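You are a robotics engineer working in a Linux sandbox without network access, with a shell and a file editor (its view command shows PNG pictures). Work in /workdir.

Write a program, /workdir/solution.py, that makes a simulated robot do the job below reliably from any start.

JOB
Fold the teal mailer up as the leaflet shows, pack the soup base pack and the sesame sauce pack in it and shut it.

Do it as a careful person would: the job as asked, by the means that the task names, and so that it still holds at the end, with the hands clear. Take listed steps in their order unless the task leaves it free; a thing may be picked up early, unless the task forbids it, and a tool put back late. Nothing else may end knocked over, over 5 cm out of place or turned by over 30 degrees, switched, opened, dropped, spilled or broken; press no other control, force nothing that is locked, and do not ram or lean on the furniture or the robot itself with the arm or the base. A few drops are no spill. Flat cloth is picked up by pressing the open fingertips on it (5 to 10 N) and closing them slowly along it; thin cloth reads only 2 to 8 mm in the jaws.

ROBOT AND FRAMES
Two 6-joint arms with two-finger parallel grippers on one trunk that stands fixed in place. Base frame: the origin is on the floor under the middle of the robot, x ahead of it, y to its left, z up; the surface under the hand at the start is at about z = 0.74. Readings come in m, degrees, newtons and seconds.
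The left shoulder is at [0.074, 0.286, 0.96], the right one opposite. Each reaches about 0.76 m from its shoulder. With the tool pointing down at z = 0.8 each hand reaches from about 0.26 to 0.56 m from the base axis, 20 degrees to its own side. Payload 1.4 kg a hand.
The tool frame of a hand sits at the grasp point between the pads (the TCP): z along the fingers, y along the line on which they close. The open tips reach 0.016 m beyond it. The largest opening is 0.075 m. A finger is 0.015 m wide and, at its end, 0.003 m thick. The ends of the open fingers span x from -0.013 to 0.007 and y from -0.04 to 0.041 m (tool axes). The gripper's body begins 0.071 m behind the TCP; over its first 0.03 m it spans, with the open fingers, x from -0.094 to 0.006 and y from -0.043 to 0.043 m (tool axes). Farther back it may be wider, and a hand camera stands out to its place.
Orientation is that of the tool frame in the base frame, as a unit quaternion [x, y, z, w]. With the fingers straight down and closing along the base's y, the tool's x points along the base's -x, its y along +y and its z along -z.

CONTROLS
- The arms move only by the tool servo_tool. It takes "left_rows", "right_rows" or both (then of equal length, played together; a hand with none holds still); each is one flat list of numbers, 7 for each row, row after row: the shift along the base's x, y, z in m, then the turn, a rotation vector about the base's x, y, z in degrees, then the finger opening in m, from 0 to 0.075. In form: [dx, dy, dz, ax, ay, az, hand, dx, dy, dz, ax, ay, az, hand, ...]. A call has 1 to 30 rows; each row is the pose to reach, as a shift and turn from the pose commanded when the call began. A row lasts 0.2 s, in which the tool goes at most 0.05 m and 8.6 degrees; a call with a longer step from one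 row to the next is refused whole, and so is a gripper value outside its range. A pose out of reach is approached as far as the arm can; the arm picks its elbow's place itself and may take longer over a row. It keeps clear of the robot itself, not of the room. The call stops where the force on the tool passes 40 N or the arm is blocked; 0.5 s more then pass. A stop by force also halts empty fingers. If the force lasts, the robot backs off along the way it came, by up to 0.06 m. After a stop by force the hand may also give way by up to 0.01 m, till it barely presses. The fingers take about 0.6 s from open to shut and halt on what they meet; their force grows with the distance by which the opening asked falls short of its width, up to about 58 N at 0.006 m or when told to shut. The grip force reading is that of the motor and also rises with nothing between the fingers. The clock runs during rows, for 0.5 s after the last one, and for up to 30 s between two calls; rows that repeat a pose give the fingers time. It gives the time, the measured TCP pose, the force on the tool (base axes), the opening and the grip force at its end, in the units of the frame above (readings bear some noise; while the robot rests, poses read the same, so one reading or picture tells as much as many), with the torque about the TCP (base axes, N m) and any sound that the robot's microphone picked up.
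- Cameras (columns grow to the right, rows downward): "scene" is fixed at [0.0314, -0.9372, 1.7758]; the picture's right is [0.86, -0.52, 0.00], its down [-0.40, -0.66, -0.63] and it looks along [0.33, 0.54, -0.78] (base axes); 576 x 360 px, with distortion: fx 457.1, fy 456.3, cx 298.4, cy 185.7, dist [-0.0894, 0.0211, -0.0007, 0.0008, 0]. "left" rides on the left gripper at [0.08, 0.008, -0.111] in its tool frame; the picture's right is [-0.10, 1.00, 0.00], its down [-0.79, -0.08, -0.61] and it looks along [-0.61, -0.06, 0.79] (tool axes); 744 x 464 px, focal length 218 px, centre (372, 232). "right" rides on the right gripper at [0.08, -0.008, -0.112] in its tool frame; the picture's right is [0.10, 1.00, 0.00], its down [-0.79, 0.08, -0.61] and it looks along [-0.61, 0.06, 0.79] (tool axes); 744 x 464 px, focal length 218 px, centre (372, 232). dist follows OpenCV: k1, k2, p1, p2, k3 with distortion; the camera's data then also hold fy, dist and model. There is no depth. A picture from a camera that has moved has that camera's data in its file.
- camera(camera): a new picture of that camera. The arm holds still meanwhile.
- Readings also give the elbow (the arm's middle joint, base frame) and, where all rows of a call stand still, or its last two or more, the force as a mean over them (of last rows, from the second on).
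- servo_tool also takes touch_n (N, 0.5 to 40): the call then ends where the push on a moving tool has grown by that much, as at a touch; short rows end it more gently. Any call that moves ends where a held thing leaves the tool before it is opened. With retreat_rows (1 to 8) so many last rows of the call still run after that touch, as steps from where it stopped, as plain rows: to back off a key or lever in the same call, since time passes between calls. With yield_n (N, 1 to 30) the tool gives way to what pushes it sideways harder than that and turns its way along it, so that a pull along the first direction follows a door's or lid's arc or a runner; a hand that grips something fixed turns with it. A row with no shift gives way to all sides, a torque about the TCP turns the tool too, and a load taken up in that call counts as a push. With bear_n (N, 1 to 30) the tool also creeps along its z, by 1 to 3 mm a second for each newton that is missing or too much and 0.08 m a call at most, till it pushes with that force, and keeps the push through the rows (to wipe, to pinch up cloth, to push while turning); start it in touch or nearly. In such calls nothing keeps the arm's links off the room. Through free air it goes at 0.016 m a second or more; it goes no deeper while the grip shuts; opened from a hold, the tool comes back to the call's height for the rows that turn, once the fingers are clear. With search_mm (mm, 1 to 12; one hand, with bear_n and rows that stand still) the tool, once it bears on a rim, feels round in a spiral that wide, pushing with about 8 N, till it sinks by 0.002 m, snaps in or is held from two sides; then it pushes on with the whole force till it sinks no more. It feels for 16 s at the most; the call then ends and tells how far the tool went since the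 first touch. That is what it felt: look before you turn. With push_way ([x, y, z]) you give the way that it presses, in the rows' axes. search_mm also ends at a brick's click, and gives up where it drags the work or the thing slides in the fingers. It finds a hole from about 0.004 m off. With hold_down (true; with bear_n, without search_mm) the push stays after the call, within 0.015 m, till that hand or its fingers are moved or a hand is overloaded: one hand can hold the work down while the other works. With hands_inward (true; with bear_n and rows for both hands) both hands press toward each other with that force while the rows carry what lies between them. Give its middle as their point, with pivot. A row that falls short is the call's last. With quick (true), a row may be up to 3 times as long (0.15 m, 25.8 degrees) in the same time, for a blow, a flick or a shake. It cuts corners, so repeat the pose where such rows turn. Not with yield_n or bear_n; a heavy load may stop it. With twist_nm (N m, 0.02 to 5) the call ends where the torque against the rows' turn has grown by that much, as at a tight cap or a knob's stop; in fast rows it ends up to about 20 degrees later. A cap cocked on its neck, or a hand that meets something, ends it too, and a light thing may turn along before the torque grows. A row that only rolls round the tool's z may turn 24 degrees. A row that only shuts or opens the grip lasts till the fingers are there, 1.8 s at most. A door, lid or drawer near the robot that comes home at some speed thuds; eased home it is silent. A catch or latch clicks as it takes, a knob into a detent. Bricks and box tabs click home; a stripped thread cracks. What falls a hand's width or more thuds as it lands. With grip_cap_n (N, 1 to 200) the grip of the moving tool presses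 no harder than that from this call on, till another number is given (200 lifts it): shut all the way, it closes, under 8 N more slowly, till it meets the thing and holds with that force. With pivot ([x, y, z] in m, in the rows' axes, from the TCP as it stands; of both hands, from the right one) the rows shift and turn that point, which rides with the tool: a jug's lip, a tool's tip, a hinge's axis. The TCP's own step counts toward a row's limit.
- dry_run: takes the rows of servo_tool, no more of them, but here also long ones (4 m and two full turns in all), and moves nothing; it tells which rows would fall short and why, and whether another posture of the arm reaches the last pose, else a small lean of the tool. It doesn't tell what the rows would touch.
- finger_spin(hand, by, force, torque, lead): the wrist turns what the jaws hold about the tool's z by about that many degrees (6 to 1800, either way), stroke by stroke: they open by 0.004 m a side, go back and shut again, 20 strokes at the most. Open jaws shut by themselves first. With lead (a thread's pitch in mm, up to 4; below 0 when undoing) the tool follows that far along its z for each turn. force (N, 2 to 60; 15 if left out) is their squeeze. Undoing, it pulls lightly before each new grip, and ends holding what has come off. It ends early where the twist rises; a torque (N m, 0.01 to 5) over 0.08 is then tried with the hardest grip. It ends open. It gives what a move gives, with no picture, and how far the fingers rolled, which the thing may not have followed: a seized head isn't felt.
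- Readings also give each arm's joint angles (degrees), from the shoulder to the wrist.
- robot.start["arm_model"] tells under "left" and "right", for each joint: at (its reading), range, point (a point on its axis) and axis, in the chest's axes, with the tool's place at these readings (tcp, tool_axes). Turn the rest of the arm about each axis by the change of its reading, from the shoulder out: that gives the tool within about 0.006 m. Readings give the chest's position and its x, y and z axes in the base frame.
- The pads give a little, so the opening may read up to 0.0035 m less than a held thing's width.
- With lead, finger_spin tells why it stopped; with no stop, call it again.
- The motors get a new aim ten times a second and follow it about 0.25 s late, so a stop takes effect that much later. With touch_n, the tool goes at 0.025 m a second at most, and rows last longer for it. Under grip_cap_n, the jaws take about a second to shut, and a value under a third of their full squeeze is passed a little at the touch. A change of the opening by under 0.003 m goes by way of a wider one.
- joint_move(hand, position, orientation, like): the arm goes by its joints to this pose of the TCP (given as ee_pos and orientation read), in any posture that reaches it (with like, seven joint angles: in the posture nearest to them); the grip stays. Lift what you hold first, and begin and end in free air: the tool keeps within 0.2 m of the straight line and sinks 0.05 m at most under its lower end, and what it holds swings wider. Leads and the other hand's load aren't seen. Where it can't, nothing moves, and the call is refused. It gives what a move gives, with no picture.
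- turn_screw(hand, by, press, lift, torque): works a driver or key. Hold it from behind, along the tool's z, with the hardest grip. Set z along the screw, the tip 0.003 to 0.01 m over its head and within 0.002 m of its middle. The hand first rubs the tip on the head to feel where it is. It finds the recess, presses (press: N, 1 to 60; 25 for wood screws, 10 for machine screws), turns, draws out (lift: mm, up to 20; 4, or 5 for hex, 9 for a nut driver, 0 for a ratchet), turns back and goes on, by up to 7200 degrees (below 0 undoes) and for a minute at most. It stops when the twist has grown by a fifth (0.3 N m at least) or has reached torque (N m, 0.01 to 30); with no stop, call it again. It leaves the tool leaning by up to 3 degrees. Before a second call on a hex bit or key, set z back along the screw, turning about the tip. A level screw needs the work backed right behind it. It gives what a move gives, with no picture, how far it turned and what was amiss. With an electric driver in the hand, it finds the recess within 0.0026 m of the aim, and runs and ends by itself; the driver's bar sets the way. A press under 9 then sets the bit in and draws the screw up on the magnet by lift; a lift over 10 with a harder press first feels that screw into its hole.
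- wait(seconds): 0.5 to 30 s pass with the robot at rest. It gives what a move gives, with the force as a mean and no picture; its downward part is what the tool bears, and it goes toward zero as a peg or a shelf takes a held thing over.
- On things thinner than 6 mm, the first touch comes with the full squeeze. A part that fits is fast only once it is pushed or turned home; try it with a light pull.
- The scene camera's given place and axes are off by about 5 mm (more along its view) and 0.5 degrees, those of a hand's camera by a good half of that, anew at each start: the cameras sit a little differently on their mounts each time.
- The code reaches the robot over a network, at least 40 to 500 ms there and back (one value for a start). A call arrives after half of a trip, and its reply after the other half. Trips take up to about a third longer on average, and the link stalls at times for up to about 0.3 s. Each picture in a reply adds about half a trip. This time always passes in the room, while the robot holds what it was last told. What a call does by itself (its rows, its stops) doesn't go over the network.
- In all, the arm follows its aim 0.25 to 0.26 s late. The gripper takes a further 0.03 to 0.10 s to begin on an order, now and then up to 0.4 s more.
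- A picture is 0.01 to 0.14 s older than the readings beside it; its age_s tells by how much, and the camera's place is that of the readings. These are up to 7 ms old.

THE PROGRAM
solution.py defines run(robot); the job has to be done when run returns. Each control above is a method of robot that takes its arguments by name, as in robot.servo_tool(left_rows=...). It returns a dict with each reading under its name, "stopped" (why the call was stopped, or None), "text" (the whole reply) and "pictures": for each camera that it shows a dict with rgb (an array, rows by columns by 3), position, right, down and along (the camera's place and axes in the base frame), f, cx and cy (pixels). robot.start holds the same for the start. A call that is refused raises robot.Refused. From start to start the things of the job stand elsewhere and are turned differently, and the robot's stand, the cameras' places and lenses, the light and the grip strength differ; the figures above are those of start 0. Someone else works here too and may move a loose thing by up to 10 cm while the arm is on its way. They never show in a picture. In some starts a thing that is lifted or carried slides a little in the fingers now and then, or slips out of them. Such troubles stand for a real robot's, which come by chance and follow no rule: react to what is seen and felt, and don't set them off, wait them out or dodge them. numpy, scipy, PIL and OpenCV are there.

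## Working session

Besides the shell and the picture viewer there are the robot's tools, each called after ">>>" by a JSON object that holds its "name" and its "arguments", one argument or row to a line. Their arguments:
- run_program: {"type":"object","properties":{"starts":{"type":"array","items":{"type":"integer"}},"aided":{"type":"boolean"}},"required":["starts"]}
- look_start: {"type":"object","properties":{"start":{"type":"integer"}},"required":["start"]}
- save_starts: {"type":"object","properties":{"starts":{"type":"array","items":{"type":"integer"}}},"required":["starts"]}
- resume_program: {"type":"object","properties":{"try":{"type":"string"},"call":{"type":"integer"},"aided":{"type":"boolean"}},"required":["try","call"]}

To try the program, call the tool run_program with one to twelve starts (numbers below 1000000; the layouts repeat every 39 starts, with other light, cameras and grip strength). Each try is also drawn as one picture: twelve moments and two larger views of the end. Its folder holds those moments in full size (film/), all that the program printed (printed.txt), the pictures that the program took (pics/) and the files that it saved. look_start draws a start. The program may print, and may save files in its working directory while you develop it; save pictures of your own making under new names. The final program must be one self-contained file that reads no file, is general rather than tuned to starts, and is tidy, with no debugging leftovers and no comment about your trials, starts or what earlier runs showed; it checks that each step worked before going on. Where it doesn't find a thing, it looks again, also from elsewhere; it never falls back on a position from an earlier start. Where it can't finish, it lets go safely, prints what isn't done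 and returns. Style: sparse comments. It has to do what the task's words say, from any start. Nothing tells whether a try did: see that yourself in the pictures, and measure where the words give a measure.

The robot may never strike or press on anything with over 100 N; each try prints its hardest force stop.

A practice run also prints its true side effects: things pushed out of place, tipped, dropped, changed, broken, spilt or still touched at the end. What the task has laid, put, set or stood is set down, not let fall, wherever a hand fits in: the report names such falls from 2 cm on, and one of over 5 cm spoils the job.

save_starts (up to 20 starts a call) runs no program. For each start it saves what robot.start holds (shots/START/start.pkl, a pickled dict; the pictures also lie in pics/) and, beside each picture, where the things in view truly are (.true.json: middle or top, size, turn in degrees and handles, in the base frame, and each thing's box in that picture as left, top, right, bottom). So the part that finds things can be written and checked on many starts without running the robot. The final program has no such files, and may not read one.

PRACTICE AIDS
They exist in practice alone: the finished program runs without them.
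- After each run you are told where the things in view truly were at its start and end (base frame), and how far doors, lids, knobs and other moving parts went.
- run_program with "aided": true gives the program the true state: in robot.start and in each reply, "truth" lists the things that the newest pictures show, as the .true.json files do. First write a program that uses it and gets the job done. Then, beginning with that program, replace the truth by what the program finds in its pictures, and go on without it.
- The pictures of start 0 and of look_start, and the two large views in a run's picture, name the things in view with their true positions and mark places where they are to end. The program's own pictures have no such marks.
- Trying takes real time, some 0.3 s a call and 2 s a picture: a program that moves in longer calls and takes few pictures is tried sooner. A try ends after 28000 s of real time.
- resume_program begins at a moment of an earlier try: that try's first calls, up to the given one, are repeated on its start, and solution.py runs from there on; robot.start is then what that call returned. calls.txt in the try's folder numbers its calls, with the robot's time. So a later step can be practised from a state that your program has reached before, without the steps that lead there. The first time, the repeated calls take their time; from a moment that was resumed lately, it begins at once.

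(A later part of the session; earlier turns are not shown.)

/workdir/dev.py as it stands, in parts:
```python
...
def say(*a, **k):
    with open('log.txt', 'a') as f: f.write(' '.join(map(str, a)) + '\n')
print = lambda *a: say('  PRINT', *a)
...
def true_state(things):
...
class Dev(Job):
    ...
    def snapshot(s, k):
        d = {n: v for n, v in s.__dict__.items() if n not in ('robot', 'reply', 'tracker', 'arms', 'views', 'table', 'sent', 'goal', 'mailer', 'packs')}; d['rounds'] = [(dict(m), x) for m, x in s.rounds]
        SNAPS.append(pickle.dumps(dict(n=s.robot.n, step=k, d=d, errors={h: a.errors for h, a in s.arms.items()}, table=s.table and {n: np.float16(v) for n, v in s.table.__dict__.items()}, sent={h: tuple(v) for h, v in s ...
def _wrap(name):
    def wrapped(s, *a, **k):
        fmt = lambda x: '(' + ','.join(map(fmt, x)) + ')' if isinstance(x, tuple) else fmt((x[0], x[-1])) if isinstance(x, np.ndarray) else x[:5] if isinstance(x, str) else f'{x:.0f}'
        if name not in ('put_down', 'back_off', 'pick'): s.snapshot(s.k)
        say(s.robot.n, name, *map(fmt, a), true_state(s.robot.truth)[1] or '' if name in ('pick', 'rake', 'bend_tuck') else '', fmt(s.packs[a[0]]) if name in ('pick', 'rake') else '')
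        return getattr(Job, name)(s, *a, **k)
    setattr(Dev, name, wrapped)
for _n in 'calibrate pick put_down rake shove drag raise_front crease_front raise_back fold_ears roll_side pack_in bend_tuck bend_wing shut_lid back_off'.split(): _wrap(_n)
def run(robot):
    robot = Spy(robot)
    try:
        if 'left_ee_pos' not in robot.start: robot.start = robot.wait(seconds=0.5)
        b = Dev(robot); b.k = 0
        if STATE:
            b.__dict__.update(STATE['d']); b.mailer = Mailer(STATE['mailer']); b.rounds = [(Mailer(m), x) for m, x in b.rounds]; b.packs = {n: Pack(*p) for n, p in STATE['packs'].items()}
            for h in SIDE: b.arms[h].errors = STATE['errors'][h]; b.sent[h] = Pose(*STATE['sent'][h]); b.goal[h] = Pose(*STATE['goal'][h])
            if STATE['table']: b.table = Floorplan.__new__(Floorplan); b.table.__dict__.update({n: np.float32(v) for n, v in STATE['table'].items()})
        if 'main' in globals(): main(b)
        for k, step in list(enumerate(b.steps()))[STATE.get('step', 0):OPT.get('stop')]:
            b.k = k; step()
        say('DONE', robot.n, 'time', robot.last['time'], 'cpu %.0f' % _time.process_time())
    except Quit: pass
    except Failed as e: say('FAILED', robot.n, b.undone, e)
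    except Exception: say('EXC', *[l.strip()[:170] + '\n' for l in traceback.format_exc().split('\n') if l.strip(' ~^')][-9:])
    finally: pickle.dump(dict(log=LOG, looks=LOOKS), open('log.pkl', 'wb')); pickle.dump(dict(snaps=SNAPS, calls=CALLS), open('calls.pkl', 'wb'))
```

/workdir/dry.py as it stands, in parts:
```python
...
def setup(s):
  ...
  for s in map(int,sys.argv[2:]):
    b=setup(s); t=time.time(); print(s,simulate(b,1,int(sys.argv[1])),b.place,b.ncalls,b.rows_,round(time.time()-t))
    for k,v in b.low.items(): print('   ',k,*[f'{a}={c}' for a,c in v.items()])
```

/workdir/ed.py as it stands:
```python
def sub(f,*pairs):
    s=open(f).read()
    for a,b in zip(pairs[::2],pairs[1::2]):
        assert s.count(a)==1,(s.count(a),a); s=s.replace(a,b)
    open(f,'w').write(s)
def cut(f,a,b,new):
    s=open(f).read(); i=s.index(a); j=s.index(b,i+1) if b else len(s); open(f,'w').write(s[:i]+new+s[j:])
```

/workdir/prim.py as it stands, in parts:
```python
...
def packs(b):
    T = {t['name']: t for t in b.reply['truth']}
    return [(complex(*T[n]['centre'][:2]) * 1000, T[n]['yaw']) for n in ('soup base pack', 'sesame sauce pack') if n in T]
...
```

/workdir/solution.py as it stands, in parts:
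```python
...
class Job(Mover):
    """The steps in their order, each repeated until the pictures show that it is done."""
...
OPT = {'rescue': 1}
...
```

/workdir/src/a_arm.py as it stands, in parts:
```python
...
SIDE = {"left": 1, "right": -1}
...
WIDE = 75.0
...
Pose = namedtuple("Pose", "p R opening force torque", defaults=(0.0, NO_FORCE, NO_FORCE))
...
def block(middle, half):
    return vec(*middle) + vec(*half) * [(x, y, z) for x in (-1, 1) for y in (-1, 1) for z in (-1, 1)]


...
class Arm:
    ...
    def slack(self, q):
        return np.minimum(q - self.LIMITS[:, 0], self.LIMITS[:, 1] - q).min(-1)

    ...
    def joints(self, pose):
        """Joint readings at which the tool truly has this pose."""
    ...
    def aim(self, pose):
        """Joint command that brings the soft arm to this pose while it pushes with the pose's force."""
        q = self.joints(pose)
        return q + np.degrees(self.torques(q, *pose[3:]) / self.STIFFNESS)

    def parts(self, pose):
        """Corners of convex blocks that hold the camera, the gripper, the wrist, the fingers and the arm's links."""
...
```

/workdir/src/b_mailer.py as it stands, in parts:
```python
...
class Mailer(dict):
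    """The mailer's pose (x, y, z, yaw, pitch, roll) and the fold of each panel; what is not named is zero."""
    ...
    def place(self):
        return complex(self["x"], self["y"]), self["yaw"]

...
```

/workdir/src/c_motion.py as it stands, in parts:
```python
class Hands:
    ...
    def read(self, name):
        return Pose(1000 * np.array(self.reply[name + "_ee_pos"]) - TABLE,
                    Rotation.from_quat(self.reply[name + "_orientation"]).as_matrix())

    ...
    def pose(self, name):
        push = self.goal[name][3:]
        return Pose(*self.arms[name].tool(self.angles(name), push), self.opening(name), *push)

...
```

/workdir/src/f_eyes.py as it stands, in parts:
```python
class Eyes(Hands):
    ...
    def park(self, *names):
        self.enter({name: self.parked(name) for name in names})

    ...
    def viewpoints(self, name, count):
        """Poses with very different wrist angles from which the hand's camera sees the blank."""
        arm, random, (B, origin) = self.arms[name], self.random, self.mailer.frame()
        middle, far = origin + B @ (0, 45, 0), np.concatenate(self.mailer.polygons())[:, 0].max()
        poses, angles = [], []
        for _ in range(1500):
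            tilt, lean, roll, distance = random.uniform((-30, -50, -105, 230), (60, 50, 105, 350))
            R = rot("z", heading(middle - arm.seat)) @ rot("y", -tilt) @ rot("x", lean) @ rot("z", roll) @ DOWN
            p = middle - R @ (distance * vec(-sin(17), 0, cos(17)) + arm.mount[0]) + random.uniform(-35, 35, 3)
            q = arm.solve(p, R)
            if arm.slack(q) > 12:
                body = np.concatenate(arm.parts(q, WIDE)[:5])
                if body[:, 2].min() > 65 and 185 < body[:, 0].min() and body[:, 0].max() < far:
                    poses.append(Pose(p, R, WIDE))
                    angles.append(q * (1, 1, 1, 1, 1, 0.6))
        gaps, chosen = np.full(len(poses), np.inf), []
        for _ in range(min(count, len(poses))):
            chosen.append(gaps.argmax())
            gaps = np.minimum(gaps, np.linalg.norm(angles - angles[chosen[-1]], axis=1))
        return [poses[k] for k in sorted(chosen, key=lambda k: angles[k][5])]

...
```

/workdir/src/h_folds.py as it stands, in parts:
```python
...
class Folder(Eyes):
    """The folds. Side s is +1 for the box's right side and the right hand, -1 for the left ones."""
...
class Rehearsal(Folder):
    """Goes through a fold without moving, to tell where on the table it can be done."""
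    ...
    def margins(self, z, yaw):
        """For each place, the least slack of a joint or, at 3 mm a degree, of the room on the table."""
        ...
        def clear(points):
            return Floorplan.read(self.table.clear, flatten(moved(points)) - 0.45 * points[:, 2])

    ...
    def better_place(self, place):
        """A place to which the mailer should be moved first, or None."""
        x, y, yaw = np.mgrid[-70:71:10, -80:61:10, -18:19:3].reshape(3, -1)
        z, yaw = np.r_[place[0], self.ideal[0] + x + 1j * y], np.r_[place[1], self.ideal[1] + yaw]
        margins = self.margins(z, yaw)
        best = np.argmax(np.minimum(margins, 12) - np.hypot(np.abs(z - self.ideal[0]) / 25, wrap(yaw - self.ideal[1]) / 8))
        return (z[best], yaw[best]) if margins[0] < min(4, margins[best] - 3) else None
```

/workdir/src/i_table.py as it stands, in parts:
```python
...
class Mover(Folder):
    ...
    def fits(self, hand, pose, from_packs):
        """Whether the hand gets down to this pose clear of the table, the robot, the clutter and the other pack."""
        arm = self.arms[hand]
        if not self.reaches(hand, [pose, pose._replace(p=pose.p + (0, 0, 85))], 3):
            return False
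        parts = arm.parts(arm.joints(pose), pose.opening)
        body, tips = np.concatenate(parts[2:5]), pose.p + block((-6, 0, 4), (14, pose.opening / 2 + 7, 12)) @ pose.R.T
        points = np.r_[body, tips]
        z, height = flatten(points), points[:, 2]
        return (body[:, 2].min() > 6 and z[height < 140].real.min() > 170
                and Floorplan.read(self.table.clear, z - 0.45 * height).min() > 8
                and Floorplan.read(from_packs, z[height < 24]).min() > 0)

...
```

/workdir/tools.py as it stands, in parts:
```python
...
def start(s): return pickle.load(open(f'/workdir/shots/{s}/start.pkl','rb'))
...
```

```bash
cd /workdir && cat src/d_sight.py src/e_room.py
```

```text
class View:
    """A picture, its camera's pose and the measures of colour that are taken from it."""

    def __init__(self, picture, pose, blinds):
        self.p, self.R = pose
        self.focal = vec(picture["f"], picture.get("fy", picture["f"]))
        self.centre = vec(picture["cx"], picture["cy"]) - 0.5
        self.barrel = picture.get("dist", (0, 0))[:2]
        rgb = cv2.GaussianBlur(np.asarray(picture["rgb"], np.float32), (0, 0), 0.9)
        self.size = np.array(rgb.shape[1::-1])
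        red, self.light, blue = cv2.split(np.log(rgb + 4))
        self.red, self.blue = red - self.light, blue - self.light
        self.free = np.ones(rgb.shape[:2], np.float32)
        for points in blinds:
            uv = self.project(points[(points - self.p) @ self.R[:, 2] > 5])
            if len(uv) > 2:
                cv2.fillConvexPoly(self.free, cv2.convexHull(uv.astype(np.int32)), 0)
        self.free = cv2.erode(self.free, np.ones((13, 13)), borderValue=0)
        packs = cv2.morphologyEx((self.blue < -0.15).astype(np.float32), cv2.MORPH_OPEN, np.ones((4, 4)))
        self.open = self.free * (1 - cv2.dilate(packs, np.ones((5, 5))))
        self.teal = np.clip((-0.32 * self.red - 0.68 * self.blue - 0.125) / 0.06, -1, 1) * self.open
        self.coarse = cv2.resize(self.teal, None, fx=0.5, fy=0.5, interpolation=cv2.INTER_AREA)
        level = cv2.GaussianBlur(rgb[..., 1], (0, 0), 5) + 20
        self.slopes = cv2.merge([slope / level for mix in ((-19.0, 22.0, -5.0), (5.0, 8.0, 7.0))
                                 for slope in np.gradient(rgb @ np.float32(mix))[::-1]])

    def project(self, points):
        local = (points - self.p) @ self.R
        xy = np.clip(local[..., :2] / np.maximum(local[..., 2:], 1), -20, 20)
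        r2 = (xy * xy).sum(-1, keepdims=True)
        return xy * (1 + self.barrel[0] * r2 + self.barrel[1] * r2 * r2) * self.focal + self.centre

    @staticmethod
    def sample(image, uv):
        grid = uv.reshape(-1, *uv.shape[-2:]).astype(np.float32)
        return cv2.remap(image, grid, None, cv2.INTER_LINEAR).reshape(uv.shape[:-1] + image.shape[2:])

    def from_above(self, image, cells, height=0.0):
        return self.sample(image, self.project(raised(cells, height)))


class Tracker:
    """Fits the jointed model of the mailer to pictures."""

    SPACING, CORNER = 5.0, vec(-220, -120)

    def __init__(self):
        names = list(PANELS)
        self.owner = np.full((400, 440), -1, np.int32)
        for k, panel in enumerate(PANELS.values()):
            cv2.fillPoly(self.owner, [(panel.outline - self.CORNER).round().astype(np.int32)], k)
        samples = []
        for k, (name, panel) in enumerate(PANELS.items()):
            for a, b in zip(panel.outline, np.roll(panel.outline, -1, 0)):
                count, outward = round(np.linalg.norm(b - a) / self.SPACING), unit(b - a)[::-1] * (1, -1)
                for point in np.linspace(a, b, 2 * count + 1)[1::2]:
                    other = self.owned_by(point + 1.2 * outward)
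                    crease = other >= 0 and names[other] == panel.parent
                    if other < 0 or PANELS[names[other]].parent != name:
                        samples.append(((*point, CARD / 2), (*outward, 0), k, other if crease else k))
        self.points, self.outward, self.panel, self.other = map(np.array, zip(*samples))
        self.crease = self.panel != self.other
        self.along = np.cross(self.outward, (0, 0, 1))

    def owned_by(self, xy):
        cell = np.clip(xy - self.CORNER + 0.5, 0, (439, 399)).astype(int)
        return self.owner[cell[..., 1], cell[..., 0]]

    def rim(self, view, R, t):
        """World points of the panels' edges, on the face of the card that the camera sees."""
        normal = R[:, :, 2]
        side = np.sign(((view.p - t) * normal).sum(1) - CARD / 2)
        a, b = normal[self.panel], normal[self.other]
        lift = np.minimum(side[self.panel], side[self.other]) * CARD / 2 / (1 + np.abs((a * b).sum(1)))
        return np.einsum("nij,nj->ni", R[self.panel], self.points) + t[self.panel] + lift[:, None] * (a + b)

    def edges(self, view, mailer):
        """The edge points in sight: their numbers, pixels, outward normals and lengths in the picture."""
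        R, t = mailer.frames()
        points = self.rim(view, R, t)
        flat = (np.r_[[view.p], points] - t[:, None]) @ R - (0, 0, CARD / 2)
        eye, ends = flat[:, :1], flat[:, 1:]
        k, n = np.nonzero(ends[..., 2] * np.sign(eye[..., 2]) < -1.7)
        ray = ends[k, n] - eye[k, 0]
        seen = ~self.crease | ((R[self.panel, :, 2] * R[self.other, :, 2]).sum(1) < cos(25))
        seen[n[self.owned_by(eye[k, 0, :2] - ray[:, :2] * eye[k, 0, 2:] / ray[:, 2:]) == k]] = False
        uv = view.project(points)
        index = np.flatnonzero(seen & (view.sample(view.open, uv) > 0.5))
        along, outward = (view.project(points[index] + np.einsum("nij,nj->ni", R[self.panel[index]], v[index]))
                          - uv[index] for v in (self.along, self.outward))
        normal = unit(along[:, ::-1] * (1, -1))
        normal *= np.sign((normal * outward).sum(1, keepdims=True))
        return index, uv[index], normal, self.SPACING * np.linalg.norm(along, axis=1)

    def contrast(self, view, index, uv, normal, shading):
        """How much each pixel looks like the edge: teal ends there, or the shade changes."""
        slopes = view.sample(view.slopes, uv)
        tint, shade = (slopes[..., :2] * normal).sum(-1), (slopes[..., 2:] * normal).sum(-1)
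        return np.maximum(np.where(self.crease[index], np.abs(tint), -tint), 0) + shading * np.abs(shade)

    def score(self, views, mailer):
        total, polygons = 0.0, mailer.polygons()
        for view in views:
            mask = np.zeros(view.coarse.shape, np.uint8)
            for polygon in polygons:
                cv2.fillPoly(mask, [(8 * view.project(polygon) - 4).astype(np.int32)], 1, shift=4)
            total += 0.4 * cv2.mean(view.coarse, mask)[0] * cv2.countNonZero(mask)
            index, uv, normal, length = self.edges(view, mailer)
            if len(index):
                total += (np.tanh(self.contrast(view, index, uv, normal, 0.5)) - 0.4) @ length
        return total

    def climb(self, views, mailer, size):
        best = self.score(views, mailer)
        while size > 1:
            trials = [mailer.plus([key], [sign * size * scale])
                      for key, scale in (("x", 1), ("y", 1), ("yaw", 0.5)) for sign in (1, -1)]
            scores = [self.score(views, trial) for trial in trials]
            if max(scores) > best:
                best, mailer = max(scores), trials[np.argmax(scores)]
            else:
                size /= 2
        return mailer

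    def search(self, views, mailer, ranges):
        """Tries the pose and, fold by fold, the whole range of each."""
        for size in (12, 6):
            mailer = self.climb(views, mailer, size)
            for name, (low, high) in ranges.items():
                trials = [mailer.but({name: angle}) for angle in np.arange(low, high + 1, 3 if name == "back" else 6)]
                mailer = max([mailer] + trials, key=lambda trial: self.score(views, trial))
        return mailer

    def matches(self, view, mailer, span, shading):
        index, uv, normal, length = self.edges(view, mailer)
        if not len(index):
            return index, uv, normal, length
        offsets = np.arange(-span - 0.5, span + 0.6, 0.5)[:, None]
        line = uv + offsets[..., None] * normal
        contrast = self.contrast(view, index, line, normal, shading) * view.sample(view.open, line)
        k = (contrast * np.exp(-0.5 * (offsets / span) ** 2))[1:-1].argmax(0) + 1
        before, peak, after = (contrast[k + d, np.arange(len(k))] for d in (-1, 0, 1))
        offset = offsets[k, 0] + np.clip(0.25 * (after - before) / np.maximum(2 * peak - before - after, 1e-6), -0.5, 0.5)
        return index, uv + offset[:, None] * normal, normal, np.clip(2 * peak - 0.6, 0, 1)

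    def refine(self, views, mailer, spreads, spans, shading=0.5):
        """Draws the model's edges onto those of the pictures. Returns it and the share of edges that agree."""
        keys, spread = list(spreads), vec(*spreads.values())
        moved = np.zeros(len(keys))
        for span in spans:
            found = [self.matches(view, mailer.plus(keys, moved), span, shading) for view in views]
            strength = np.concatenate([match[3] for match in found])

            def gaps(steps):
                frames = mailer.plus(keys, steps).frames()
                return np.concatenate([((view.project(self.rim(view, *frames)[index]) - uv) * normal).sum(1)
                                       for view, (index, uv, normal, _) in zip(views, found)])

            gap = gaps(moved)
            slope = np.clip([(gaps(moved + 1e-3 * e) - gap) * 1e3 for e in np.eye(len(keys))], -30, 30)
            for scale in (2, 3, 4, 5):
                weighted = slope * strength / (1 + (gap * scale / span) ** 2) * (3 / span) ** 2
                step = -np.linalg.solve(weighted @ slope.T + np.diag(spread ** -2), weighted @ gap + moved / spread ** 2)
                moved, gap = moved + step, gap + step @ slope
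        return mailer.plus(keys, moved), (strength * (np.abs(gap) < 1.5)).sum() / max(len(gap), 100)

    def fit(self, views, mailer, ranges, wide=False):
        """The best fit from near the expected pose or, if wide, from all round it, and its agreement."""
        starts = [mailer]
        if wide:
            starts += [self.climb(views, mailer.plus(("x", "y", "yaw"), step), 40)
                       for step in ((0, 0, 30), (0, 0, -30), (70, 0, 0), (-70, 0, 0), (0, 70, 0), (0, -70, 0))]
        guess = max((self.search(views, start, ranges) for start in starts), key=partial(self.score, views))
        spreads = dict(x=10, y=10, yaw=4, **{name: 8 for name in PANELS if name in ranges or guess[name]})
        return self.refine(views, guess, spreads, (6, 4, 2.5, 2.5))


def hull(z):
    return flatten(cv2.convexHull(np.c_[z.real, z.imag].astype(np.float32))[:, 0]) if len(z) else z


class Floorplan:
    """Maps of the table, indexed by points given as complex numbers x + iy."""

    CELL, ORIGIN, SHAPE = 5.0, complex(0, -800), (200, 280)

    def __init__(self, views, mailer):
        """Tells table from floor by its tint next to the blank; clutter is what is white or red."""
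        cells, blank = self.cells(), self.cover(map(flatten, mailer.polygons()))
        layers = np.array([view.from_above(cv2.merge([view.light, view.red, view.blue, view.free]), cells)
                           for view in views])
        colour = np.ma.median(np.ma.masked_where(np.repeat(layers[..., 3:] < 0.9, 3, -1), layers[..., :3]), axis=0)
        colour -= np.ma.median(colour[np.abs(self.distance(blank) - 30) < 15], axis=0)
        light, red, blue = np.moveaxis(colour.filled(0), -1, 0)
        white = (light > 0.55 * np.percentile(light, 98)) & (blue - red < 0.1) & (blue > -0.25)
        white = cv2.morphologyEx(white.astype(np.uint8), cv2.MORPH_OPEN, np.ones((3, 3)))
        clutter = self.cover([hull(cells[self.largest(white, 11)])]) | (red > 0.5)
        table = self.largest(((blue - red < 0.36) & ~colour.mask[..., 0]) | blank)
        self.on_table, self.clear = self.distance(~table) - self.distance(table), self.distance(clutter)

    @staticmethod
    def largest(mask, gap=5):
        """The largest patch of the mask, with small gaps closed."""
        mask = cv2.morphologyEx(mask.astype(np.uint8), cv2.MORPH_CLOSE, np.ones((gap, gap)))
        labels = cv2.connectedComponents(cv2.morphologyEx(mask, cv2.MORPH_OPEN, np.ones((3, 3))))[1]
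        return labels == 1 + np.bincount(labels.ravel(), minlength=2)[1:].argmax()

    @classmethod
    def cells(cls):
        i, j = np.indices(cls.SHAPE)
        return cls.ORIGIN + cls.CELL * (i + 1j * j)

    @classmethod
    def distance(cls, mask):
        return cls.CELL * np.minimum(cv2.distanceTransform((~mask).astype(np.uint8), cv2.DIST_L2, 5), 1000)

    @classmethod
    def cover(cls, polygons):
        mask = np.zeros(cls.SHAPE, np.uint8)
        for polygon in filter(len, polygons):
            z = (np.asarray(polygon) - cls.ORIGIN) / cls.CELL
            cv2.fillPoly(mask, [np.c_[z.imag, z.real].round().astype(np.int32)], 1)
        return mask > 0

    @classmethod
    def read(cls, grid, z):
        z = (np.asarray(z) - cls.ORIGIN) / cls.CELL + (0.5 + 0.5j)
        return grid[np.clip(z.real.astype(int), 0, cls.SHAPE[0] - 1), np.clip(z.imag.astype(int), 0, cls.SHAPE[1] - 1)]


def reach(z):
    """Distance of table points from the seat of the nearer arm."""
    return np.hypot(z.real - 60, np.abs(z.imag) - 300)


class Shoves:
    """Plans how a fingertip on the table slides the flat blank about by pushing square against its edges."""

    HUB, GYRATION, FINGER, RUN_UP = 45j, 135.0, 5.0, 17.0
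    RIGHT_EDGES = ((192 + 47j, 1j), (192 - 47j, -1j), (209.7 + 34j, 1), (209.7 - 30j, 1), (24 - 109.7j, -1j),
                   (75 - 109.7j, -1j), (5 + 261.5j, 1j), (38 + 261.5j, 1j), (72.4 + 228j, 1), (126.2 + 170j, 1),
                   (131.6 - 78j, 1), (131.6 + 78j, 1))
    RIGHT_HULL = (210 + 46j, 210, 210 - 46j, 170 - 50j, 132 - 92j, 107 - 107j, 40 - 110j, 170 + 50j, 132 + 92j,
                  126 + 153j, 126 + 185j, 70 + 248j, 51 + 262j, 15 + 262j)

    def __init__(self, plan, packs=()):
        edges = [*self.RIGHT_EDGES, *((-np.conj(p), -np.conj(n)) for p, n in self.RIGHT_EDGES)]
        self.moves = [self.slide(p, n, length) for p, n in edges for length in (10, 22, 45, 80, 130)]
        self.hull = np.r_[self.RIGHT_HULL, -np.conj(self.RIGHT_HULL)]
        cells, from_packs = plan.cells(), plan.distance(plan.cover(packs))
        self.room = np.minimum(plan.clear, from_packs) - 12
        self.room = np.minimum(self.room, cells.real - 130)
        self.footing = plan.on_table - 50
        self.finger_fits = ((plan.on_table > 12) & (plan.clear > 55) & (from_packs > 30) & (cells.real > 225)
                            & (reach(cells) < 590) & (reach(cells) > 190))

    @classmethod
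    def slide(cls, point, normal, length):
        """The blank's shift and turn, and the finger's track, in five stages of one push (box frame)."""
        arm = point - cls.HUB
        rate = (np.conj(arm) * -normal).imag / cls.GYRATION ** 2
        turns = np.exp(1j * rate * np.linspace(0, length, 5) / abs(1j * rate * arm - normal))
        shifts = cls.HUB * (1 - turns) - normal * (turns - 1) / (1j * rate)
        return shifts, turns, np.r_[point + cls.RUN_UP * normal, shifts + turns * (point + cls.FINGER * normal)]

    def margin(self, z, e):
        room = Floorplan.read(self.room, z[..., None] + e[..., None] * self.hull).min(-1)
        return np.minimum(room, Floorplan.read(self.footing, z + e * self.HUB))

    @staticmethod
    def error(z, e, goal):
        return np.hypot(np.abs(z - goal[0]) / 14, np.angle(e / goal[1], deg=True) / 5)

    def search(self, start, goal, width=250):
        """A short list of (place, turn, move) that brings the blank from start to goal, or as near as found."""
        shifts, turns, tracks = map(np.array, zip(*self.moves))
        z, e, routes = np.array([start[0]]), np.array([start[1]]), [[]]
        best = float(self.error(*start, goal)), []
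        while best[0] > 0.7 and routes and len(routes[0]) < 16:
            fits = Floorplan.read(self.finger_fits, z[:, None, None] + e[:, None, None] * tracks).all(-1)
            i, k = np.nonzero(fits)
            zs, es = z[i, None] + e[i, None] * shifts[k, 1:], e[i, None] * turns[k, 1:]
            free = self.margin(zs, es).min(-1) >= np.minimum(self.margin(z, e), 0)[i]
            i, k, zs, es = i[free], k[free], zs[free, -1], es[free, -1]
            errors = self.error(zs, es, goal)
            order = np.argsort(errors)
            kind = np.round(zs / 20) + 1000 * np.round(np.angle(es, deg=True) / 8)
            keep = order[np.sort(np.unique(kind[order], return_index=True)[1])[:width]]
            routes = [routes[i[n]] + [(z[i[n]], e[i[n]], self.moves[k[n]])] for n in keep]
            z, e = zs[keep], es[keep]
            if routes and errors[keep[0]] < best[0] - 0.2:
                best = errors[keep[0]], routes[0]
        return best[1]


def find_blank(views):
    """The pose at which the flat blank covers most teal in the views from above, and the share that it covers."""
    teal = np.clip(sum(view.from_above(view.teal, Floorplan.cells()) for view in views), -1, 1)
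    best = Mailer(), 0.0
    for yaw in range(-180, 180, 5):
        shape = np.zeros((121, 121), np.float32)
        for polygon in Mailer(yaw=yaw).polygons():
            cv2.fillPoly(shape, [(polygon[:, 1::-1] / Floorplan.CELL + 60.5).astype(np.int32)], 1)
        pattern = 1.5 * shape - 0.5 * cv2.dilate(shape, np.ones((11, 11)))
        match = cv2.filter2D(teal, -1, pattern / shape.sum(), borderType=cv2.BORDER_CONSTANT)
        if match.max() > best[1]:
            place = Floorplan.cells().flat[match.argmax()]
            best = Mailer(x=place.real, y=place.imag, yaw=yaw), match.max()
    return best


PACK_SIZE = vec(90, 52, 17)
PACK_IS_YELLOW = {"soup base pack": True, "sesame sauce pack": False}
Pack = namedtuple("Pack", "place yaw")


def corners(pack):
    return pack.place + spin(pack.yaw) * flatten(PACK_SIZE[:2] / 2 * [(1, 1), (-1, 1), (-1, -1), (1, -1)])


def pack_pixels(view, name):
    coloured = (view.blue < -0.08) & (0.32 * view.red + 0.68 * view.blue < -0.2)
    return (coloured & ((view.red > 1.3 * view.blue - 0.1) == PACK_IS_YELLOW[name])) * view.free


def find_pack(views, name, base=0.0):
    """Where the pack lies, and whether a view shows all of it lying flat at this height. None if it is not seen."""
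    masks, cells = [pack_pixels(view, name) for view in views], Floorplan.cells()
    votes = cv2.blur(sum(view.from_above(mask, cells, base + 10) for view, mask in zip(views, masks)), (11, 11))
    if votes.max() < 0.2:
        return None, False
    rough = cells.flat[votes.argmax()]
    patch = rough + flatten(np.moveaxis(np.indices((180, 180)), 0, -1) - 90)
    best = Pack(rough, 0.0), 99.0
    for view, mask in zip(views, masks):
        # Cast onto the level of its top, and onto that down to which its sides show, the pack is what both share.
        shared = True
        for z in np.linspace(PACK_SIZE[2], 0, 3):
            outline = np.argwhere(Floorplan.largest(view.from_above(mask, patch, base + z) > 0.5).T)
            if len(outline) < 500:
                break
            shared &= cv2.fillConvexPoly(np.zeros(patch.shape, np.uint8), cv2.convexHull(outline), 1) > 0
            middle, (a, b), yaw = cv2.minAreaRect(np.argwhere(shared))
            misfit = np.abs(vec(max(a, b), min(a, b)) + 1 - PACK_SIZE[:2]).max()
            if misfit < best[1]:
                best = Pack(patch[0, 0] + complex(*middle), yaw + 90 * (b > a)), misfit
    return best[0], best[1] < 9
```

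```bash
cd /workdir && cat src0.py tools.py tr.py ll scan.py; ls runs | tail -20; nproc; free -g
```

```text
import glob,pickle,time,sys
from tools import save,grid,lab,start,truth
for _f in sorted(glob.glob('/workdir/src/*.py')): exec(compile(open(_f).read(),_f,'exec'))
np.set_printoptions(suppress=True,precision=2,linewidth=200)
def qs(r,h): return np.delete(np.array(r[h+'_joint angles'],float),2)
def camR(c):
    U,_,V=np.linalg.svd(np.array([c['right'],c['down'],c['along']]).T); return U@V
def mkview(A,h,r,last):
    c=r['pictures'][h]
    pose=(c['position']*1000-TABLE,camR(c)) if h=='scene' else A[h].camera(qs(last,h))
    v=View(c,pose,[P for k in A for P in A[k].parts(Pose(*A[k].tool(qs(last,k)),1000*last[k+'_opening']))[k==h:]]); v.rgb=c['rgb']; return v
NAMES={'front wall':'front','back wall':'back','lid':'lid','tuck flap':'tuck'}
for w,m in (('right','+'),('left','-')): NAMES.update({f'{w} front ear':'front ear'+m,f'{w} back ear':'back ear'+m,f'{w} lid wing':'wing'+m,f'{w} outer wall':'outer'+m,f'{w} wall top':'top'+m,f'{w} inner wall':'inner'+m})
def true_mailer(T,old={}):
    m=Mailer(old)
    for t in T or []:
        if t['name']=='teal mailer': m.update(x=t['centre'][0]*1000,y=t['centre'][1]*1000,yaw=t['yaw'])
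        elif t['name'][12:] in NAMES and 'now' in t: m[NAMES[t['name'][12:]]]=t['now']
    return m
def draw(T,v,m,crop=True,k=2):
    im=cv2.resize(np.clip(v.rgb*(0.5+0.8*v.free[...,None]),0,255).astype(np.uint8),None,fx=k,fy=k)
    i,uv,n,L=T.edges(v,m)
    for p,c in zip(uv,T.crease[i]): cv2.circle(im,tuple(((p+.5)*k*16-8).astype(int).tolist()),16,(255,255,0) if c else (255,0,0),-1,cv2.LINE_AA,4)
    if crop and len(uv):
        a=np.maximum((uv.min(0)-20)*k,0).astype(int); b=((uv.max(0)+20)*k).astype(int); im=im[a[1]:b[1],a[0]:b[0]]
        f=min(1.3,520/im.shape[1],420/im.shape[0]); im=cv2.resize(im,None,fx=f,fy=f,interpolation=cv2.INTER_AREA)
    return im[::-1,::-1]
def rundir(r,s): return f'/workdir/runs/{int(r):03d}_start{s}/'
def load(r,s): return pickle.load(open(rundir(r,s)+'log.pkl','rb'))
def calls(r,s): return pickle.load(open(rundir(r,s)+'calls.pkl','rb'))['calls']
def pic(l): return cv2.imdecode(l[1]['rgb'],1)
def view_of(l):
    A={h:Arm(h) for h in SIDE}
    for h in SIDE: A[h].errors=l[5][h]
    h,c,last=l[0],dict(l[1],rgb=pic(l)),l[3]
    pose=(c['position']*1000-TABLE,camR(c)) if h=='scene' else A[h].camera(qs(last,h))
    v=View(c,pose,[P for k in A for P in A[k].parts(Pose(*A[k].tool(qs(last,k)),1000*last[k+'_opening']))[k==h:]]); v.rgb=c['rgb']; return v
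import pickle, json, numpy as np, cv2
def start(s): return pickle.load(open(f'/workdir/shots/{s}/start.pkl','rb'))
def truth(s):
    T={}
    for c in ['scene','left','right']:
        for t in json.load(open(f'/workdir/shots/{s}/pics/000_{c}.true.json'))['things']: T[t['name']]=t
    return T
def save(n,im): cv2.imwrite('/workdir/v/'+n+'.png', im[...,::-1] if im.ndim==3 else im)
def load(p): return cv2.imread(p)[...,::-1].copy()
def grid(ims,n):
    h=max(i.shape[0] for i in ims); w=max(i.shape[1] for i in ims)
    rows=(len(ims)+n-1)//n
    G=np.zeros((rows*h,n*w,3),np.uint8)
    for k,i in enumerate(ims):
        if i.ndim==2: i=np.dstack([i]*3)
        G[k//n*h:k//n*h+i.shape[0],k%n*w:k%n*w+i.shape[1]]=i
    return G
def lab(im,t):
    im=np.ascontiguousarray(im); cv2.putText(im,str(t),(4,16),0,0.55,(255,255,0),1,cv2.LINE_AA); return im
def rays(c, uv):
    uv=np.asarray(uv,float).reshape(-1,1,2)
    K=np.array([[c['f'],0,c['cx']],[0,c.get('fy',c['f']),c['cy']],[0,0,1]])
    n=cv2.undistortPoints(uv,K,np.array(c.get('dist',np.zeros(5)),float)).reshape(-1,2)
    return n[:,:1]*np.array(c['right'])+n[:,1:]*np.array(c['down'])+np.array(c['along'])
def hit(c,uv,z):
    d=rays(c,uv); return np.array(c['position'])+d*((z-c['position'][2])/d[:,2:])
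def tri(obs):
    A=0;b=0
    for c,uv in obs:
        d=rays(c,uv)[0]; d/=np.linalg.norm(d); M=np.eye(3)-np.outer(d,d); A=A+M; b=b+M@c['position']
    return np.linalg.solve(A,b)
def proj(c,P):
    Q=(np.asarray(P)-c['position'])@np.array([c['right'],c['down'],c['along']]).T
    x,y=Q[...,0]/Q[...,2],Q[...,1]/Q[...,2]
    if 'dist' in c:
        k1,k2,p1,p2,k3=c['dist']; r=x*x+y*y; g=1+k1*r+k2*r*r+k3*r**3
        x,y=x*g+2*p1*x*y+p2*(r+2*x*x),y*g+p1*(r+2*y*y)+2*p2*x*y
    return np.stack([x*c['f']+c['cx'],y*c.get('fy',c['f'])+c['cy']],-1)
"""tr.py RUN START FROM TO: trace of calls in the box frame"""
from src0 import *
r,s,a,b=map(int,sys.argv[1:5])
def short(k): return ''.join(w[0] for w in k.split()) + k[-1] if ' ' in k else k[0] + k[-1] if k[-1] in '+-' else k[:2]
f=lambda v:','.join(f'{x:.0f}' for x in v); last={}
for c in calls(r,s):
    if a<=c['n']<=b:
        B,o=Mailer(c['mailer']).frame(); out=[]; T=dict(c['truth'][0])
        for h in c['hands']:
            G,P=Pose(*c['goal'][h]),Pose(*c['pose'][h]); tip=lambda P:B.T@(P.p+P.R@TIP-o)
            out.append(f"{h[0]}({f(tip(P))}) m({f(tip(P)-tip(G))}) F({f(B.T@c['reply'][h+'_wrist_force'])}) o{P.opening:.0f}")
        if 'x' in T and c['gauge']:
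            z=c['gauge'][0]+c['gauge'][1]*complex(T['x'],T['y']); d=B.T@(vec(z.real,z.imag,0)-o); T.update(x=d[0],y=d[1],yaw=wrap(T['yaw']+np.angle(c['gauge'][1],deg=True)-c['mailer']['yaw']))
        ch={k:v for k,v in T.items() if abs(v-last.get(k,0))>1.8}; last.update(ch)
        print(c['n'],c['at'][0].split(':')[0][:7],*out,'|',*[f'{short(k)}={v:.0f}' for k,v in ch.items()],c['truth'][1] if len(sys.argv)>5 else '')
#!/bin/bash
# ll [RUN] [START...]
cd /workdir; r=$(ls runs | tail -1 | cut -c1-3); [ $# -gt 0 ] && { [ $1 != - ] && r=$1; shift; }
if [ $# -gt 0 ]; then ds=$(for s in "$@"; do echo runs/${r}_start$s; done); else ds=$(ls -d runs/${r}_*); fi
for d in $ds; do echo "== $d"; cat $d/log.txt; done
from src0 import *
src=open('old2/dev.py').read(); exec(src[src.index('def cloud'):src.index('def audit')]+src[src.index('def balls'):src.index('def mark')]+src[src.index('def panel_gap'):])
from scipy.spatial.distance import cdist
class Dry(Folder):
    def __init__(s,m):
        s.arms={h:Arm(h) for h in SIDE}; s.mailer=m; s.locked=set(); s.heard='click'; s.goal={}; s.low={}; s.K={}; s.track=[]; s.park(*SIDE); s.low={}
    def move(s,paths,**k):
        def low(k,v):
            if v<s.low.get(k,(999,))[0]:
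                f=sys._getframe(2)
                while f.f_code.co_name in ('go','move','grip'): f=f.f_back
                s.low[k]=(v,f.f_lineno,i,q.round())
        for i in range(max(map(len,paths.values()))):
            for h,p in paths.items():
                P=s.goal[h]=p[min(i,len(p)-1)]; a=s.arms[h]; q=a.aim(P); low('slack',a.slack(q))
                X,r=s.K[h]=balls(a,q,P.opening); low('x',(X[:,0]-r)[X[:,2]-r<135].min(initial=999))
                X,r=balls(a,a.solve(P.p,P.R),P.opening); low('x',(X[:,0]-r)[X[:,2]-r<135].min(initial=999)); low('far',-(X[:,0]+r-0.48*X[:,2]).max()); s.track.append((h,P,X,r))
            if len(s.K)==2: (X,r),(Y,t)=s.K.values(); low('gap',(cdist(X,Y)-r[:,None]-t).min())
    def settle(s,h): pass
    def wait(s,t): pass
    def opening(s,h): return 8 if sys._getframe(1).f_code.co_name=='seat_tab' else 2
def both(f):
    def g(b): f(b,1); b.mailer['outer+']=90; f(b,-1)
    return g
def side(b,s):
    try: b.park(*SIDE); b.roll_side(s)
    except Failed: pass
STEPS=dict(front=lambda b:(b.mailer.update(back=0),b.raise_front()),crease=lambda b:b.crease_front(),back=lambda b:b.raise_back(),turn=lambda b:b.recentre(380-38j,-95),ears=both(lambda b,s:(b.park(*SIDE),b.fold_ears(s))),side=both(side),tuck=lambda b:b.bend_tuck(),wing=both(lambda b,s:(b.park(*SIDE),b.bend_wing(s))),shut=lambda b:b.shut_lid())
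def dry(n,x,y,yaw):
    b=Dry(Mailer(x=x,y=y,yaw=yaw,back=25,front=63 if n=='crease' else 80)); STEPS[n](b); return b
if __name__=='__main__':
  for n,yaws in (('front',(-140,-132,-124)),('crease',(-145,-135,-120)),('back',(-145,-135,-125)),('turn',(-145,-135,-125)))+tuple((n,(-102,-95,-88)) for n in ('ears','side','tuck','wing','shut')):
    if len(sys.argv)>1 and n not in sys.argv: continue
    b=dry(n,370,-40,yaws[1]); print(n,yaws,{k:(round(v[0]),v[1]) for k,v in b.low.items()},b.low['slack'][2:])
    for x in (310,340,370,400,430): print(x,' | '.join(' '.join(f"{(l:=dry(n,x,y,yaw).low)['slack'][0]:3.0f}{'x' if l['x'][0]<178 else ' '}{'g' if l['gap'][0]<15 else ' '}" for y in (10,-20,-50,-80)) for yaw in yaws))
062_start38
063_start38
064_start38
065_start38
066_start38
067_start38
068_start38
069_start38
070_start14
070_start17
070_start19
070_start26
070_start27
070_start30
070_start33
070_start6
071_start19
071_start38
072_start19
072_start38
2
               total        used        free      shared  buff/cache   available
Mem:               3           0           3           0           0           3
Swap:              0           0           0
```

```bash
cd /workdir && python3 - <<'E'
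from ed import *
sub('src/i_table.py',"""        parts = arm.parts(arm.joints(pose), pose.opening)
        body, tips = np.concatenate(parts[2:5]), pose.p + block((-6, 0, 4), (14, pose.opening / 2 + 7, 12)) @ pose.R.T
""","""        body = np.concatenate(arm.parts(pose)[:3])
        tips = pose.p + block((-6, 0, 4), (14, pose.opening / 2 + 7, 12)) @ pose.R.T
""")
sub('src/f_eyes.py',"arm.parts(q, WIDE)[:5]","arm.parts(Pose(p, R, WIDE))[:5]")
sub('dry.py',"b.place,","")
cut('dev.py',"def _wrap(name):","def run(robot):",'''def _wrap(name):
    owner = next(c for c in Job.__mro__ if name in vars(c)); inner = vars(owner)[name]
    def wrapped(s_, *a, **k):
        if isinstance(s_, Dev):
            fmt = lambda x: '(' + ','.join(map(fmt, x)) + ')' if isinstance(x, tuple) else fmt((x[0], x[-1])) if isinstance(x, np.ndarray) else x[:5] if isinstance(x, str) else f'{x:.0f}'
            if name not in ('put_down', 'back_off', 'pick'): s_.snapshot(s_.k)
            say(s_.robot.n, f"t{s_.robot.last['time']:.0f}", name, *map(fmt, (*a, *k.values())), true_state(s_.robot.truth)[1] or '' if name in ('pick', 'rake', 'bend_tuck') else '', fmt(s_.packs[a[0]]) if name in ('pick', 'rake') else '')
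            key = s_.k, name; COUNT[key] = COUNT.get(key, 0) + 1
            if COUNT[key] > dict(shove=20, pick=8, put_down=8, rake=4, back_off=5).get(name, OPT.get('tries', 2)) or s_.robot.last['time'] - T0[0] > OPT.get('limit', 9999): say('QUIT'); raise Quit
        return inner(s_, *a, **k)
    setattr(owner, name, wrapped)
COUNT, T0 = {}, [0]
for _n in 'calibrate pick put_down rake shove drag raise_front crease_front raise_back fold_ears roll_side pack_in bend_tuck bend_wing shut_lid back_off'.split(): _wrap(_n)
''')
sub('dev.py',"        b = Dev(robot); b.k = 0\n","        b = Dev(robot); b.k = 0; T0[0] = robot.start['time']\n")
E
time python3 dry.py 30 19 17
```

```text
Traceback (most recent call last):
  File "/workdir/dry.py", line 73, in <module>
    b=setup(s); t=time.time(); print(s,simulate(b,1,int(sys.argv[1])),b.ncalls,b.rows_,round(time.time()-t))
                                       ~~~~~~~~^^^^^^^^^^^^^^^^^^^^^^
  File "/workdir/dry.py", line 56, in simulate
    for st in b.steps()[first:last]: st()
                                     ~~^^
  File "/workdir/src/j_job.py", line 111, in bring
    self.until("bring the blank between the arms", lambda: arrived, action, partial(self.look, {}, 1), 30)
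    ~~~~~~~~~~^^^^^^^^^^^^^^^^^^^^^^^^^^^^^^^^^^^^^^^^^^^^^^^^^^^^^^^^^^^^^^^^^^^^^^^^^^^^^^^^^^^^^^^^^^^^
  File "/workdir/src/j_job.py", line 29, in until
    part()
    ~~~~^^
  File "/workdir/src/j_job.py", line 106, in action
    place = self.better_place(Folder.raise_front, self.SLANTED)
  File "/workdir/dry.py", line 51, in bp
    R=Rehearsal(b,fold,ideal); p=R.better_place(b.mailer.place()); m=lambda p:R.margins(np.array([p[0]]),np.array([p[1]]))[0]
                                 ~~~~~~~~~~~~~~^^^^^^^^^^^^^^^^^^
TypeError: simulate.<locals>.bp() missing 1 required positional argument: 'ideal'

real	0m2.944s
user	0m2.883s
sys	0m0.168s
```

```bash
cd /workdir && python3 - <<'E'
from ed import *
sub('dry.py',"p=R.better_place(b.mailer.place())","p=Rehearsal.better_place(R,b.mailer.place())")
E
time python3 dry.py 30 19 17
```

```text
19  r8>390-640j RAKE r42>350-720j [-314>-2@370-45j,-146]..... [-6>-2@370-45j,-146] [-3>12@410-25j,-134] [-13>4@390-65j,-137] [-29>12@410-38j,-95] [11] [4] [-28>1@380-118j,-95] r8 r8 [-6>10@430-48j,-95] [12] [8] [12] 298 2668 31
    raise the fron:raise_front<action lslack=0
    put the soup b:pack_in<action r:floor=7 r:front=10
17  r30>420-450j l8>380+0j r8>535-395j [-100>5@340-35j,-140]...... [5] [5] [8] [6] [-61>13@380-38j,-95] [8] [2>12@380-18j,-86] [-2>12@410-58j,-107] r8 r8 [-7>10@380-48j,-95] [16] [7] [14] 299 2635 29
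    crease the fro:take_front<crease_front rx=173
    put the soup b:pack_in<action r:floor=7 r:front=10
real	1m0.730s
user	1m0.446s
sys	0m0.185s
```

```bash
cd /workdir && cat > t1.py <<'E'
import sys; sys.argv=['x']
exec(open('dry.py').read().split("if __name__")[0])
b=setup(17)
b.table.clear[:]=500; b.table.on_table[:]=500
b.park(*SIDE)
b.mailer=Mailer(x=380,y=-38,yaw=-95,front=80,back=77)
F=dict(ep=partial(Folder.fold_ears,s=1),em=partial(Folder.fold_ears,s=-1),sp=partial(Folder.roll_side,s=1),sm=partial(Folder.roll_side,s=-1),tuck=Folder.bend_tuck,wp=partial(Folder.bend_wing,s=1),wm=partial(Folder.bend_wing,s=-1),shut=Folder.shut_lid)
xs=np.arange(350,451,20); ys=np.arange(-90,31,20); yaws=np.array([-104,-98,-92,-86])
X,Y,W=np.meshgrid(xs,ys,yaws,indexing='ij'); M={}
for n,f in F.items():
    if n=='sm': b.locked={1}
    R=Rehearsal(b,f,b.SQUARE); M[n]=R.margins((X+1j*Y).ravel(),W.ravel()).reshape(X.shape)
    if n in('sp','sm','tuck'):
        for h,P in R.poses.items():
            q=np.array([b.arms[h].aim(p) for p in P]); s=b.arms[h].slack(q); print(n,h,[(int(i),q[i].round()) for i in np.argsort(s)[:3]],len(P))
M['all']=np.min(list(M.values()),0)
for n in ('sp','sm','tuck','all'):
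    print(n,ys,yaws)
    for i,x in enumerate(xs): print(x,' | '.join(' '.join(f'{M[n][i,j,k]:3.0f}' for j in range(len(ys))) for k in range(len(yaws))))
E
python3 - < t1.py
```

```text
sp left [(18, array([-7., 36., 96., 36., 20.,  6.])), (10, array([ -5.,  29., 109.,  25.,  20.,  12.])), (9, array([  0.,  20., 128.,   1.,  23.,  26.]))] 19
sp right [(10, array([ 12.,   7., 140.,  -1.,  51.,  19.])), (11, array([ 14.,   9., 140.,  -2.,  54.,  21.])), (9, array([  8.,   8., 139.,   3.,  49.,  15.]))] 26
sm right [(18, array([-21.,  30., 105.,  46.,  18.,  -7.])), (10, array([-20.,  23., 117.,  36.,  18.,  -1.])), (9, array([-14.,  12., 137.,  12.,  20.,  15.]))] 19
sm left [(4, array([  6.,  30., 121.,  16.,  44.,  -1.])), (3, array([  4.,  34., 121.,  15.,  44.,  -3.])), (5, array([  8.,  27., 123.,  16.,  45.,   2.]))] 26
tuck left [(3, array([ 45.,  33., 120.,  16.,  74., -50.])), (1, array([ 45.,  28., 120.,   8.,  74., -50.])), (2, array([ 45.,  29., 118.,  11.,  73., -50.]))] 7
tuck right [(3, array([  5.,  25., 116.,  22.,  28., 109.])), (2, array([  5.,  25., 116.,  22.,  28., 109.])), (15, array([ -7.,  26., 125.,  14.,  12.,  32.]))] 17
sp [-90 -70 -50 -30 -10  10  30] [-104  -98  -92  -86]
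350 -22 -22 -22 -22 -22 -22 -22 | -10 -10 -10 -10 -10 -10 -10 |   0   0   0   0   0   0   0 |   3   3   3   3   3   3   3
370 -15 -15 -15 -15 -15 -15 -15 |  -3  -3  -3  -3  -3  -3  -3 |   7   7   7   7   7   7   7 |  10  10  10  10  10  10  10
390  -9  -9  -9 -11 -16 -22 -28 |   3   3   3   3   3   3   3 |  14  14  14  14  14  14  14 |  16  16  16  16  16  16  16
410 -21 -22 -24 -28 -32 -38 -45 |  10  10  10  10   8  -3  -9 |  20  20  19  18  18  17  17 |  23  23  21  20  19  18  17
430 -37 -39 -41 -45 -50 -55 -62 |  -2  -4  -6  -9 -13 -18 -25 |  22  21  19  18  18  17  17 |  25  23  22  20  19  18  18
450 -55 -56 -59 -63 -67 -73 -79 | -18 -20 -22 -25 -29 -34 -41 |  17  21  19  18  13   5  -5 |  24  24  22  20  19  18  18
sm [-90 -70 -50 -30 -10  10  30] [-104  -98  -92  -86]
350  -4  -4  -4  -4  -4  -4  -4 |  -2  -2  -2  -2  -2  -2  -2 |   2   2   2   2   2   2   2 |  -2  -2  -2  -2  -2  -2  -2
370   2   2   2   2   2   2   2 |   5   5   5   5   5   5   5 |   8   8   8   8   8   8   8 |  -3   5   5   5   5   5   5
390   9   9   9   9   9   9   9 |  12  12  12  12  12  12  12 |  10  15  15  15  15  15  15 |  -5   3  11  11  11  11  11
410  16  16  16  16  16  16  16 |  16  16  16  17  18  18  18 |  10  16  16  16  17  17  18 | -11  -2  11  17  16  17  17
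430  16  17  17  19  20  22  18 |  16  16  17  17  18  19  21 |  10  16  16  16  17  17  19 | -26 -16  -8  -1  12  17  17
450  17  17  18  19  21  18  14 |  16  16  17  17  18  20  21 |  -5   9  16  17  17  18  19 | -41 -31 -23 -16 -10  -5  -1
tuck [-90 -70 -50 -30 -10  10  30] [-104  -98  -92  -86]
350  10   3  -5 -11 -17 -21 -26 |  10  10   7  -0  -7 -12 -17 |   2   8  10  10   4  -2  -7 |  -7  -2   5  10  10   9   3
370  10   2  -4 -10 -16 -20 -24 |  10  10   7   0  -6 -11 -16 |   2   9  10  10   5  -1  -6 |  -9  -3   4  10  10  10   5
390   9   2  -4 -10 -15 -19 -23 |  10  10   7   1  -5 -10 -15 |   2  10  10  10   6   0  -5 | -10  -4   3  10  10  10   6
410   8   2  -4  -9 -14 -18 -22 |  10  10   7   1  -4  -9 -13 |   2  10  10  10   7   2  -3 | -12  -6   2  10  10  10   8
430   8   2  -4  -9 -14 -18 -21 |  10  10   7   2  -3  -8 -12 |   2  10  10  10   8   2  -2 | -15  -7   1  10  10  10   9
450   7   2  -4  -8 -13 -17 -21 |  10  10   8   2  -3  -7 -12 |   1  10  10  10   8   3  -1 | -18 -10  -0  10  10  10  10
all [-90 -70 -50 -30 -10  10  30] [-104  -98  -92  -86]
350 -22 -22 -22 -22 -22 -24 -29 | -10 -10 -10 -10 -10 -14 -19 | -14 -10  -4   0   0  -2  -8 | -24 -20 -16 -10  -4  -2  -2
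370 -15 -15 -15 -15 -18 -23 -28 |  -3  -3  -3  -3  -6 -12 -18 | -12  -7  -2   5   5  -1  -6 | -23 -19 -14  -9  -2   5   5
390  -9  -9 -13 -20 -25 -30 -34 |   3   3   3   1  -5 -11 -17 | -11  -6   0   7   6   0  -5 | -21 -17 -13  -7  -1   6   2
410 -24 -24 -25 -29 -33 -38 -45 |   5  10   7   1  -6 -12 -19 |  -9  -4   2   8   7   2  -4 | -21 -16 -11  -6   0  -4 -11
430 -41 -41 -42 -45 -50 -55 -62 |  -6  -7  -9 -11 -19 -24 -30 |  -8  -2   4   3  -2  -9 -16 | -32 -26 -17 -10  -9 -16 -24
450 -58 -58 -59 -63 -67 -73 -79 | -23 -23 -25 -27 -29 -34 -41 | -15  -7  -5  -9 -15 -22 -30 | -41 -33 -27 -21 -22 -30 -37
```

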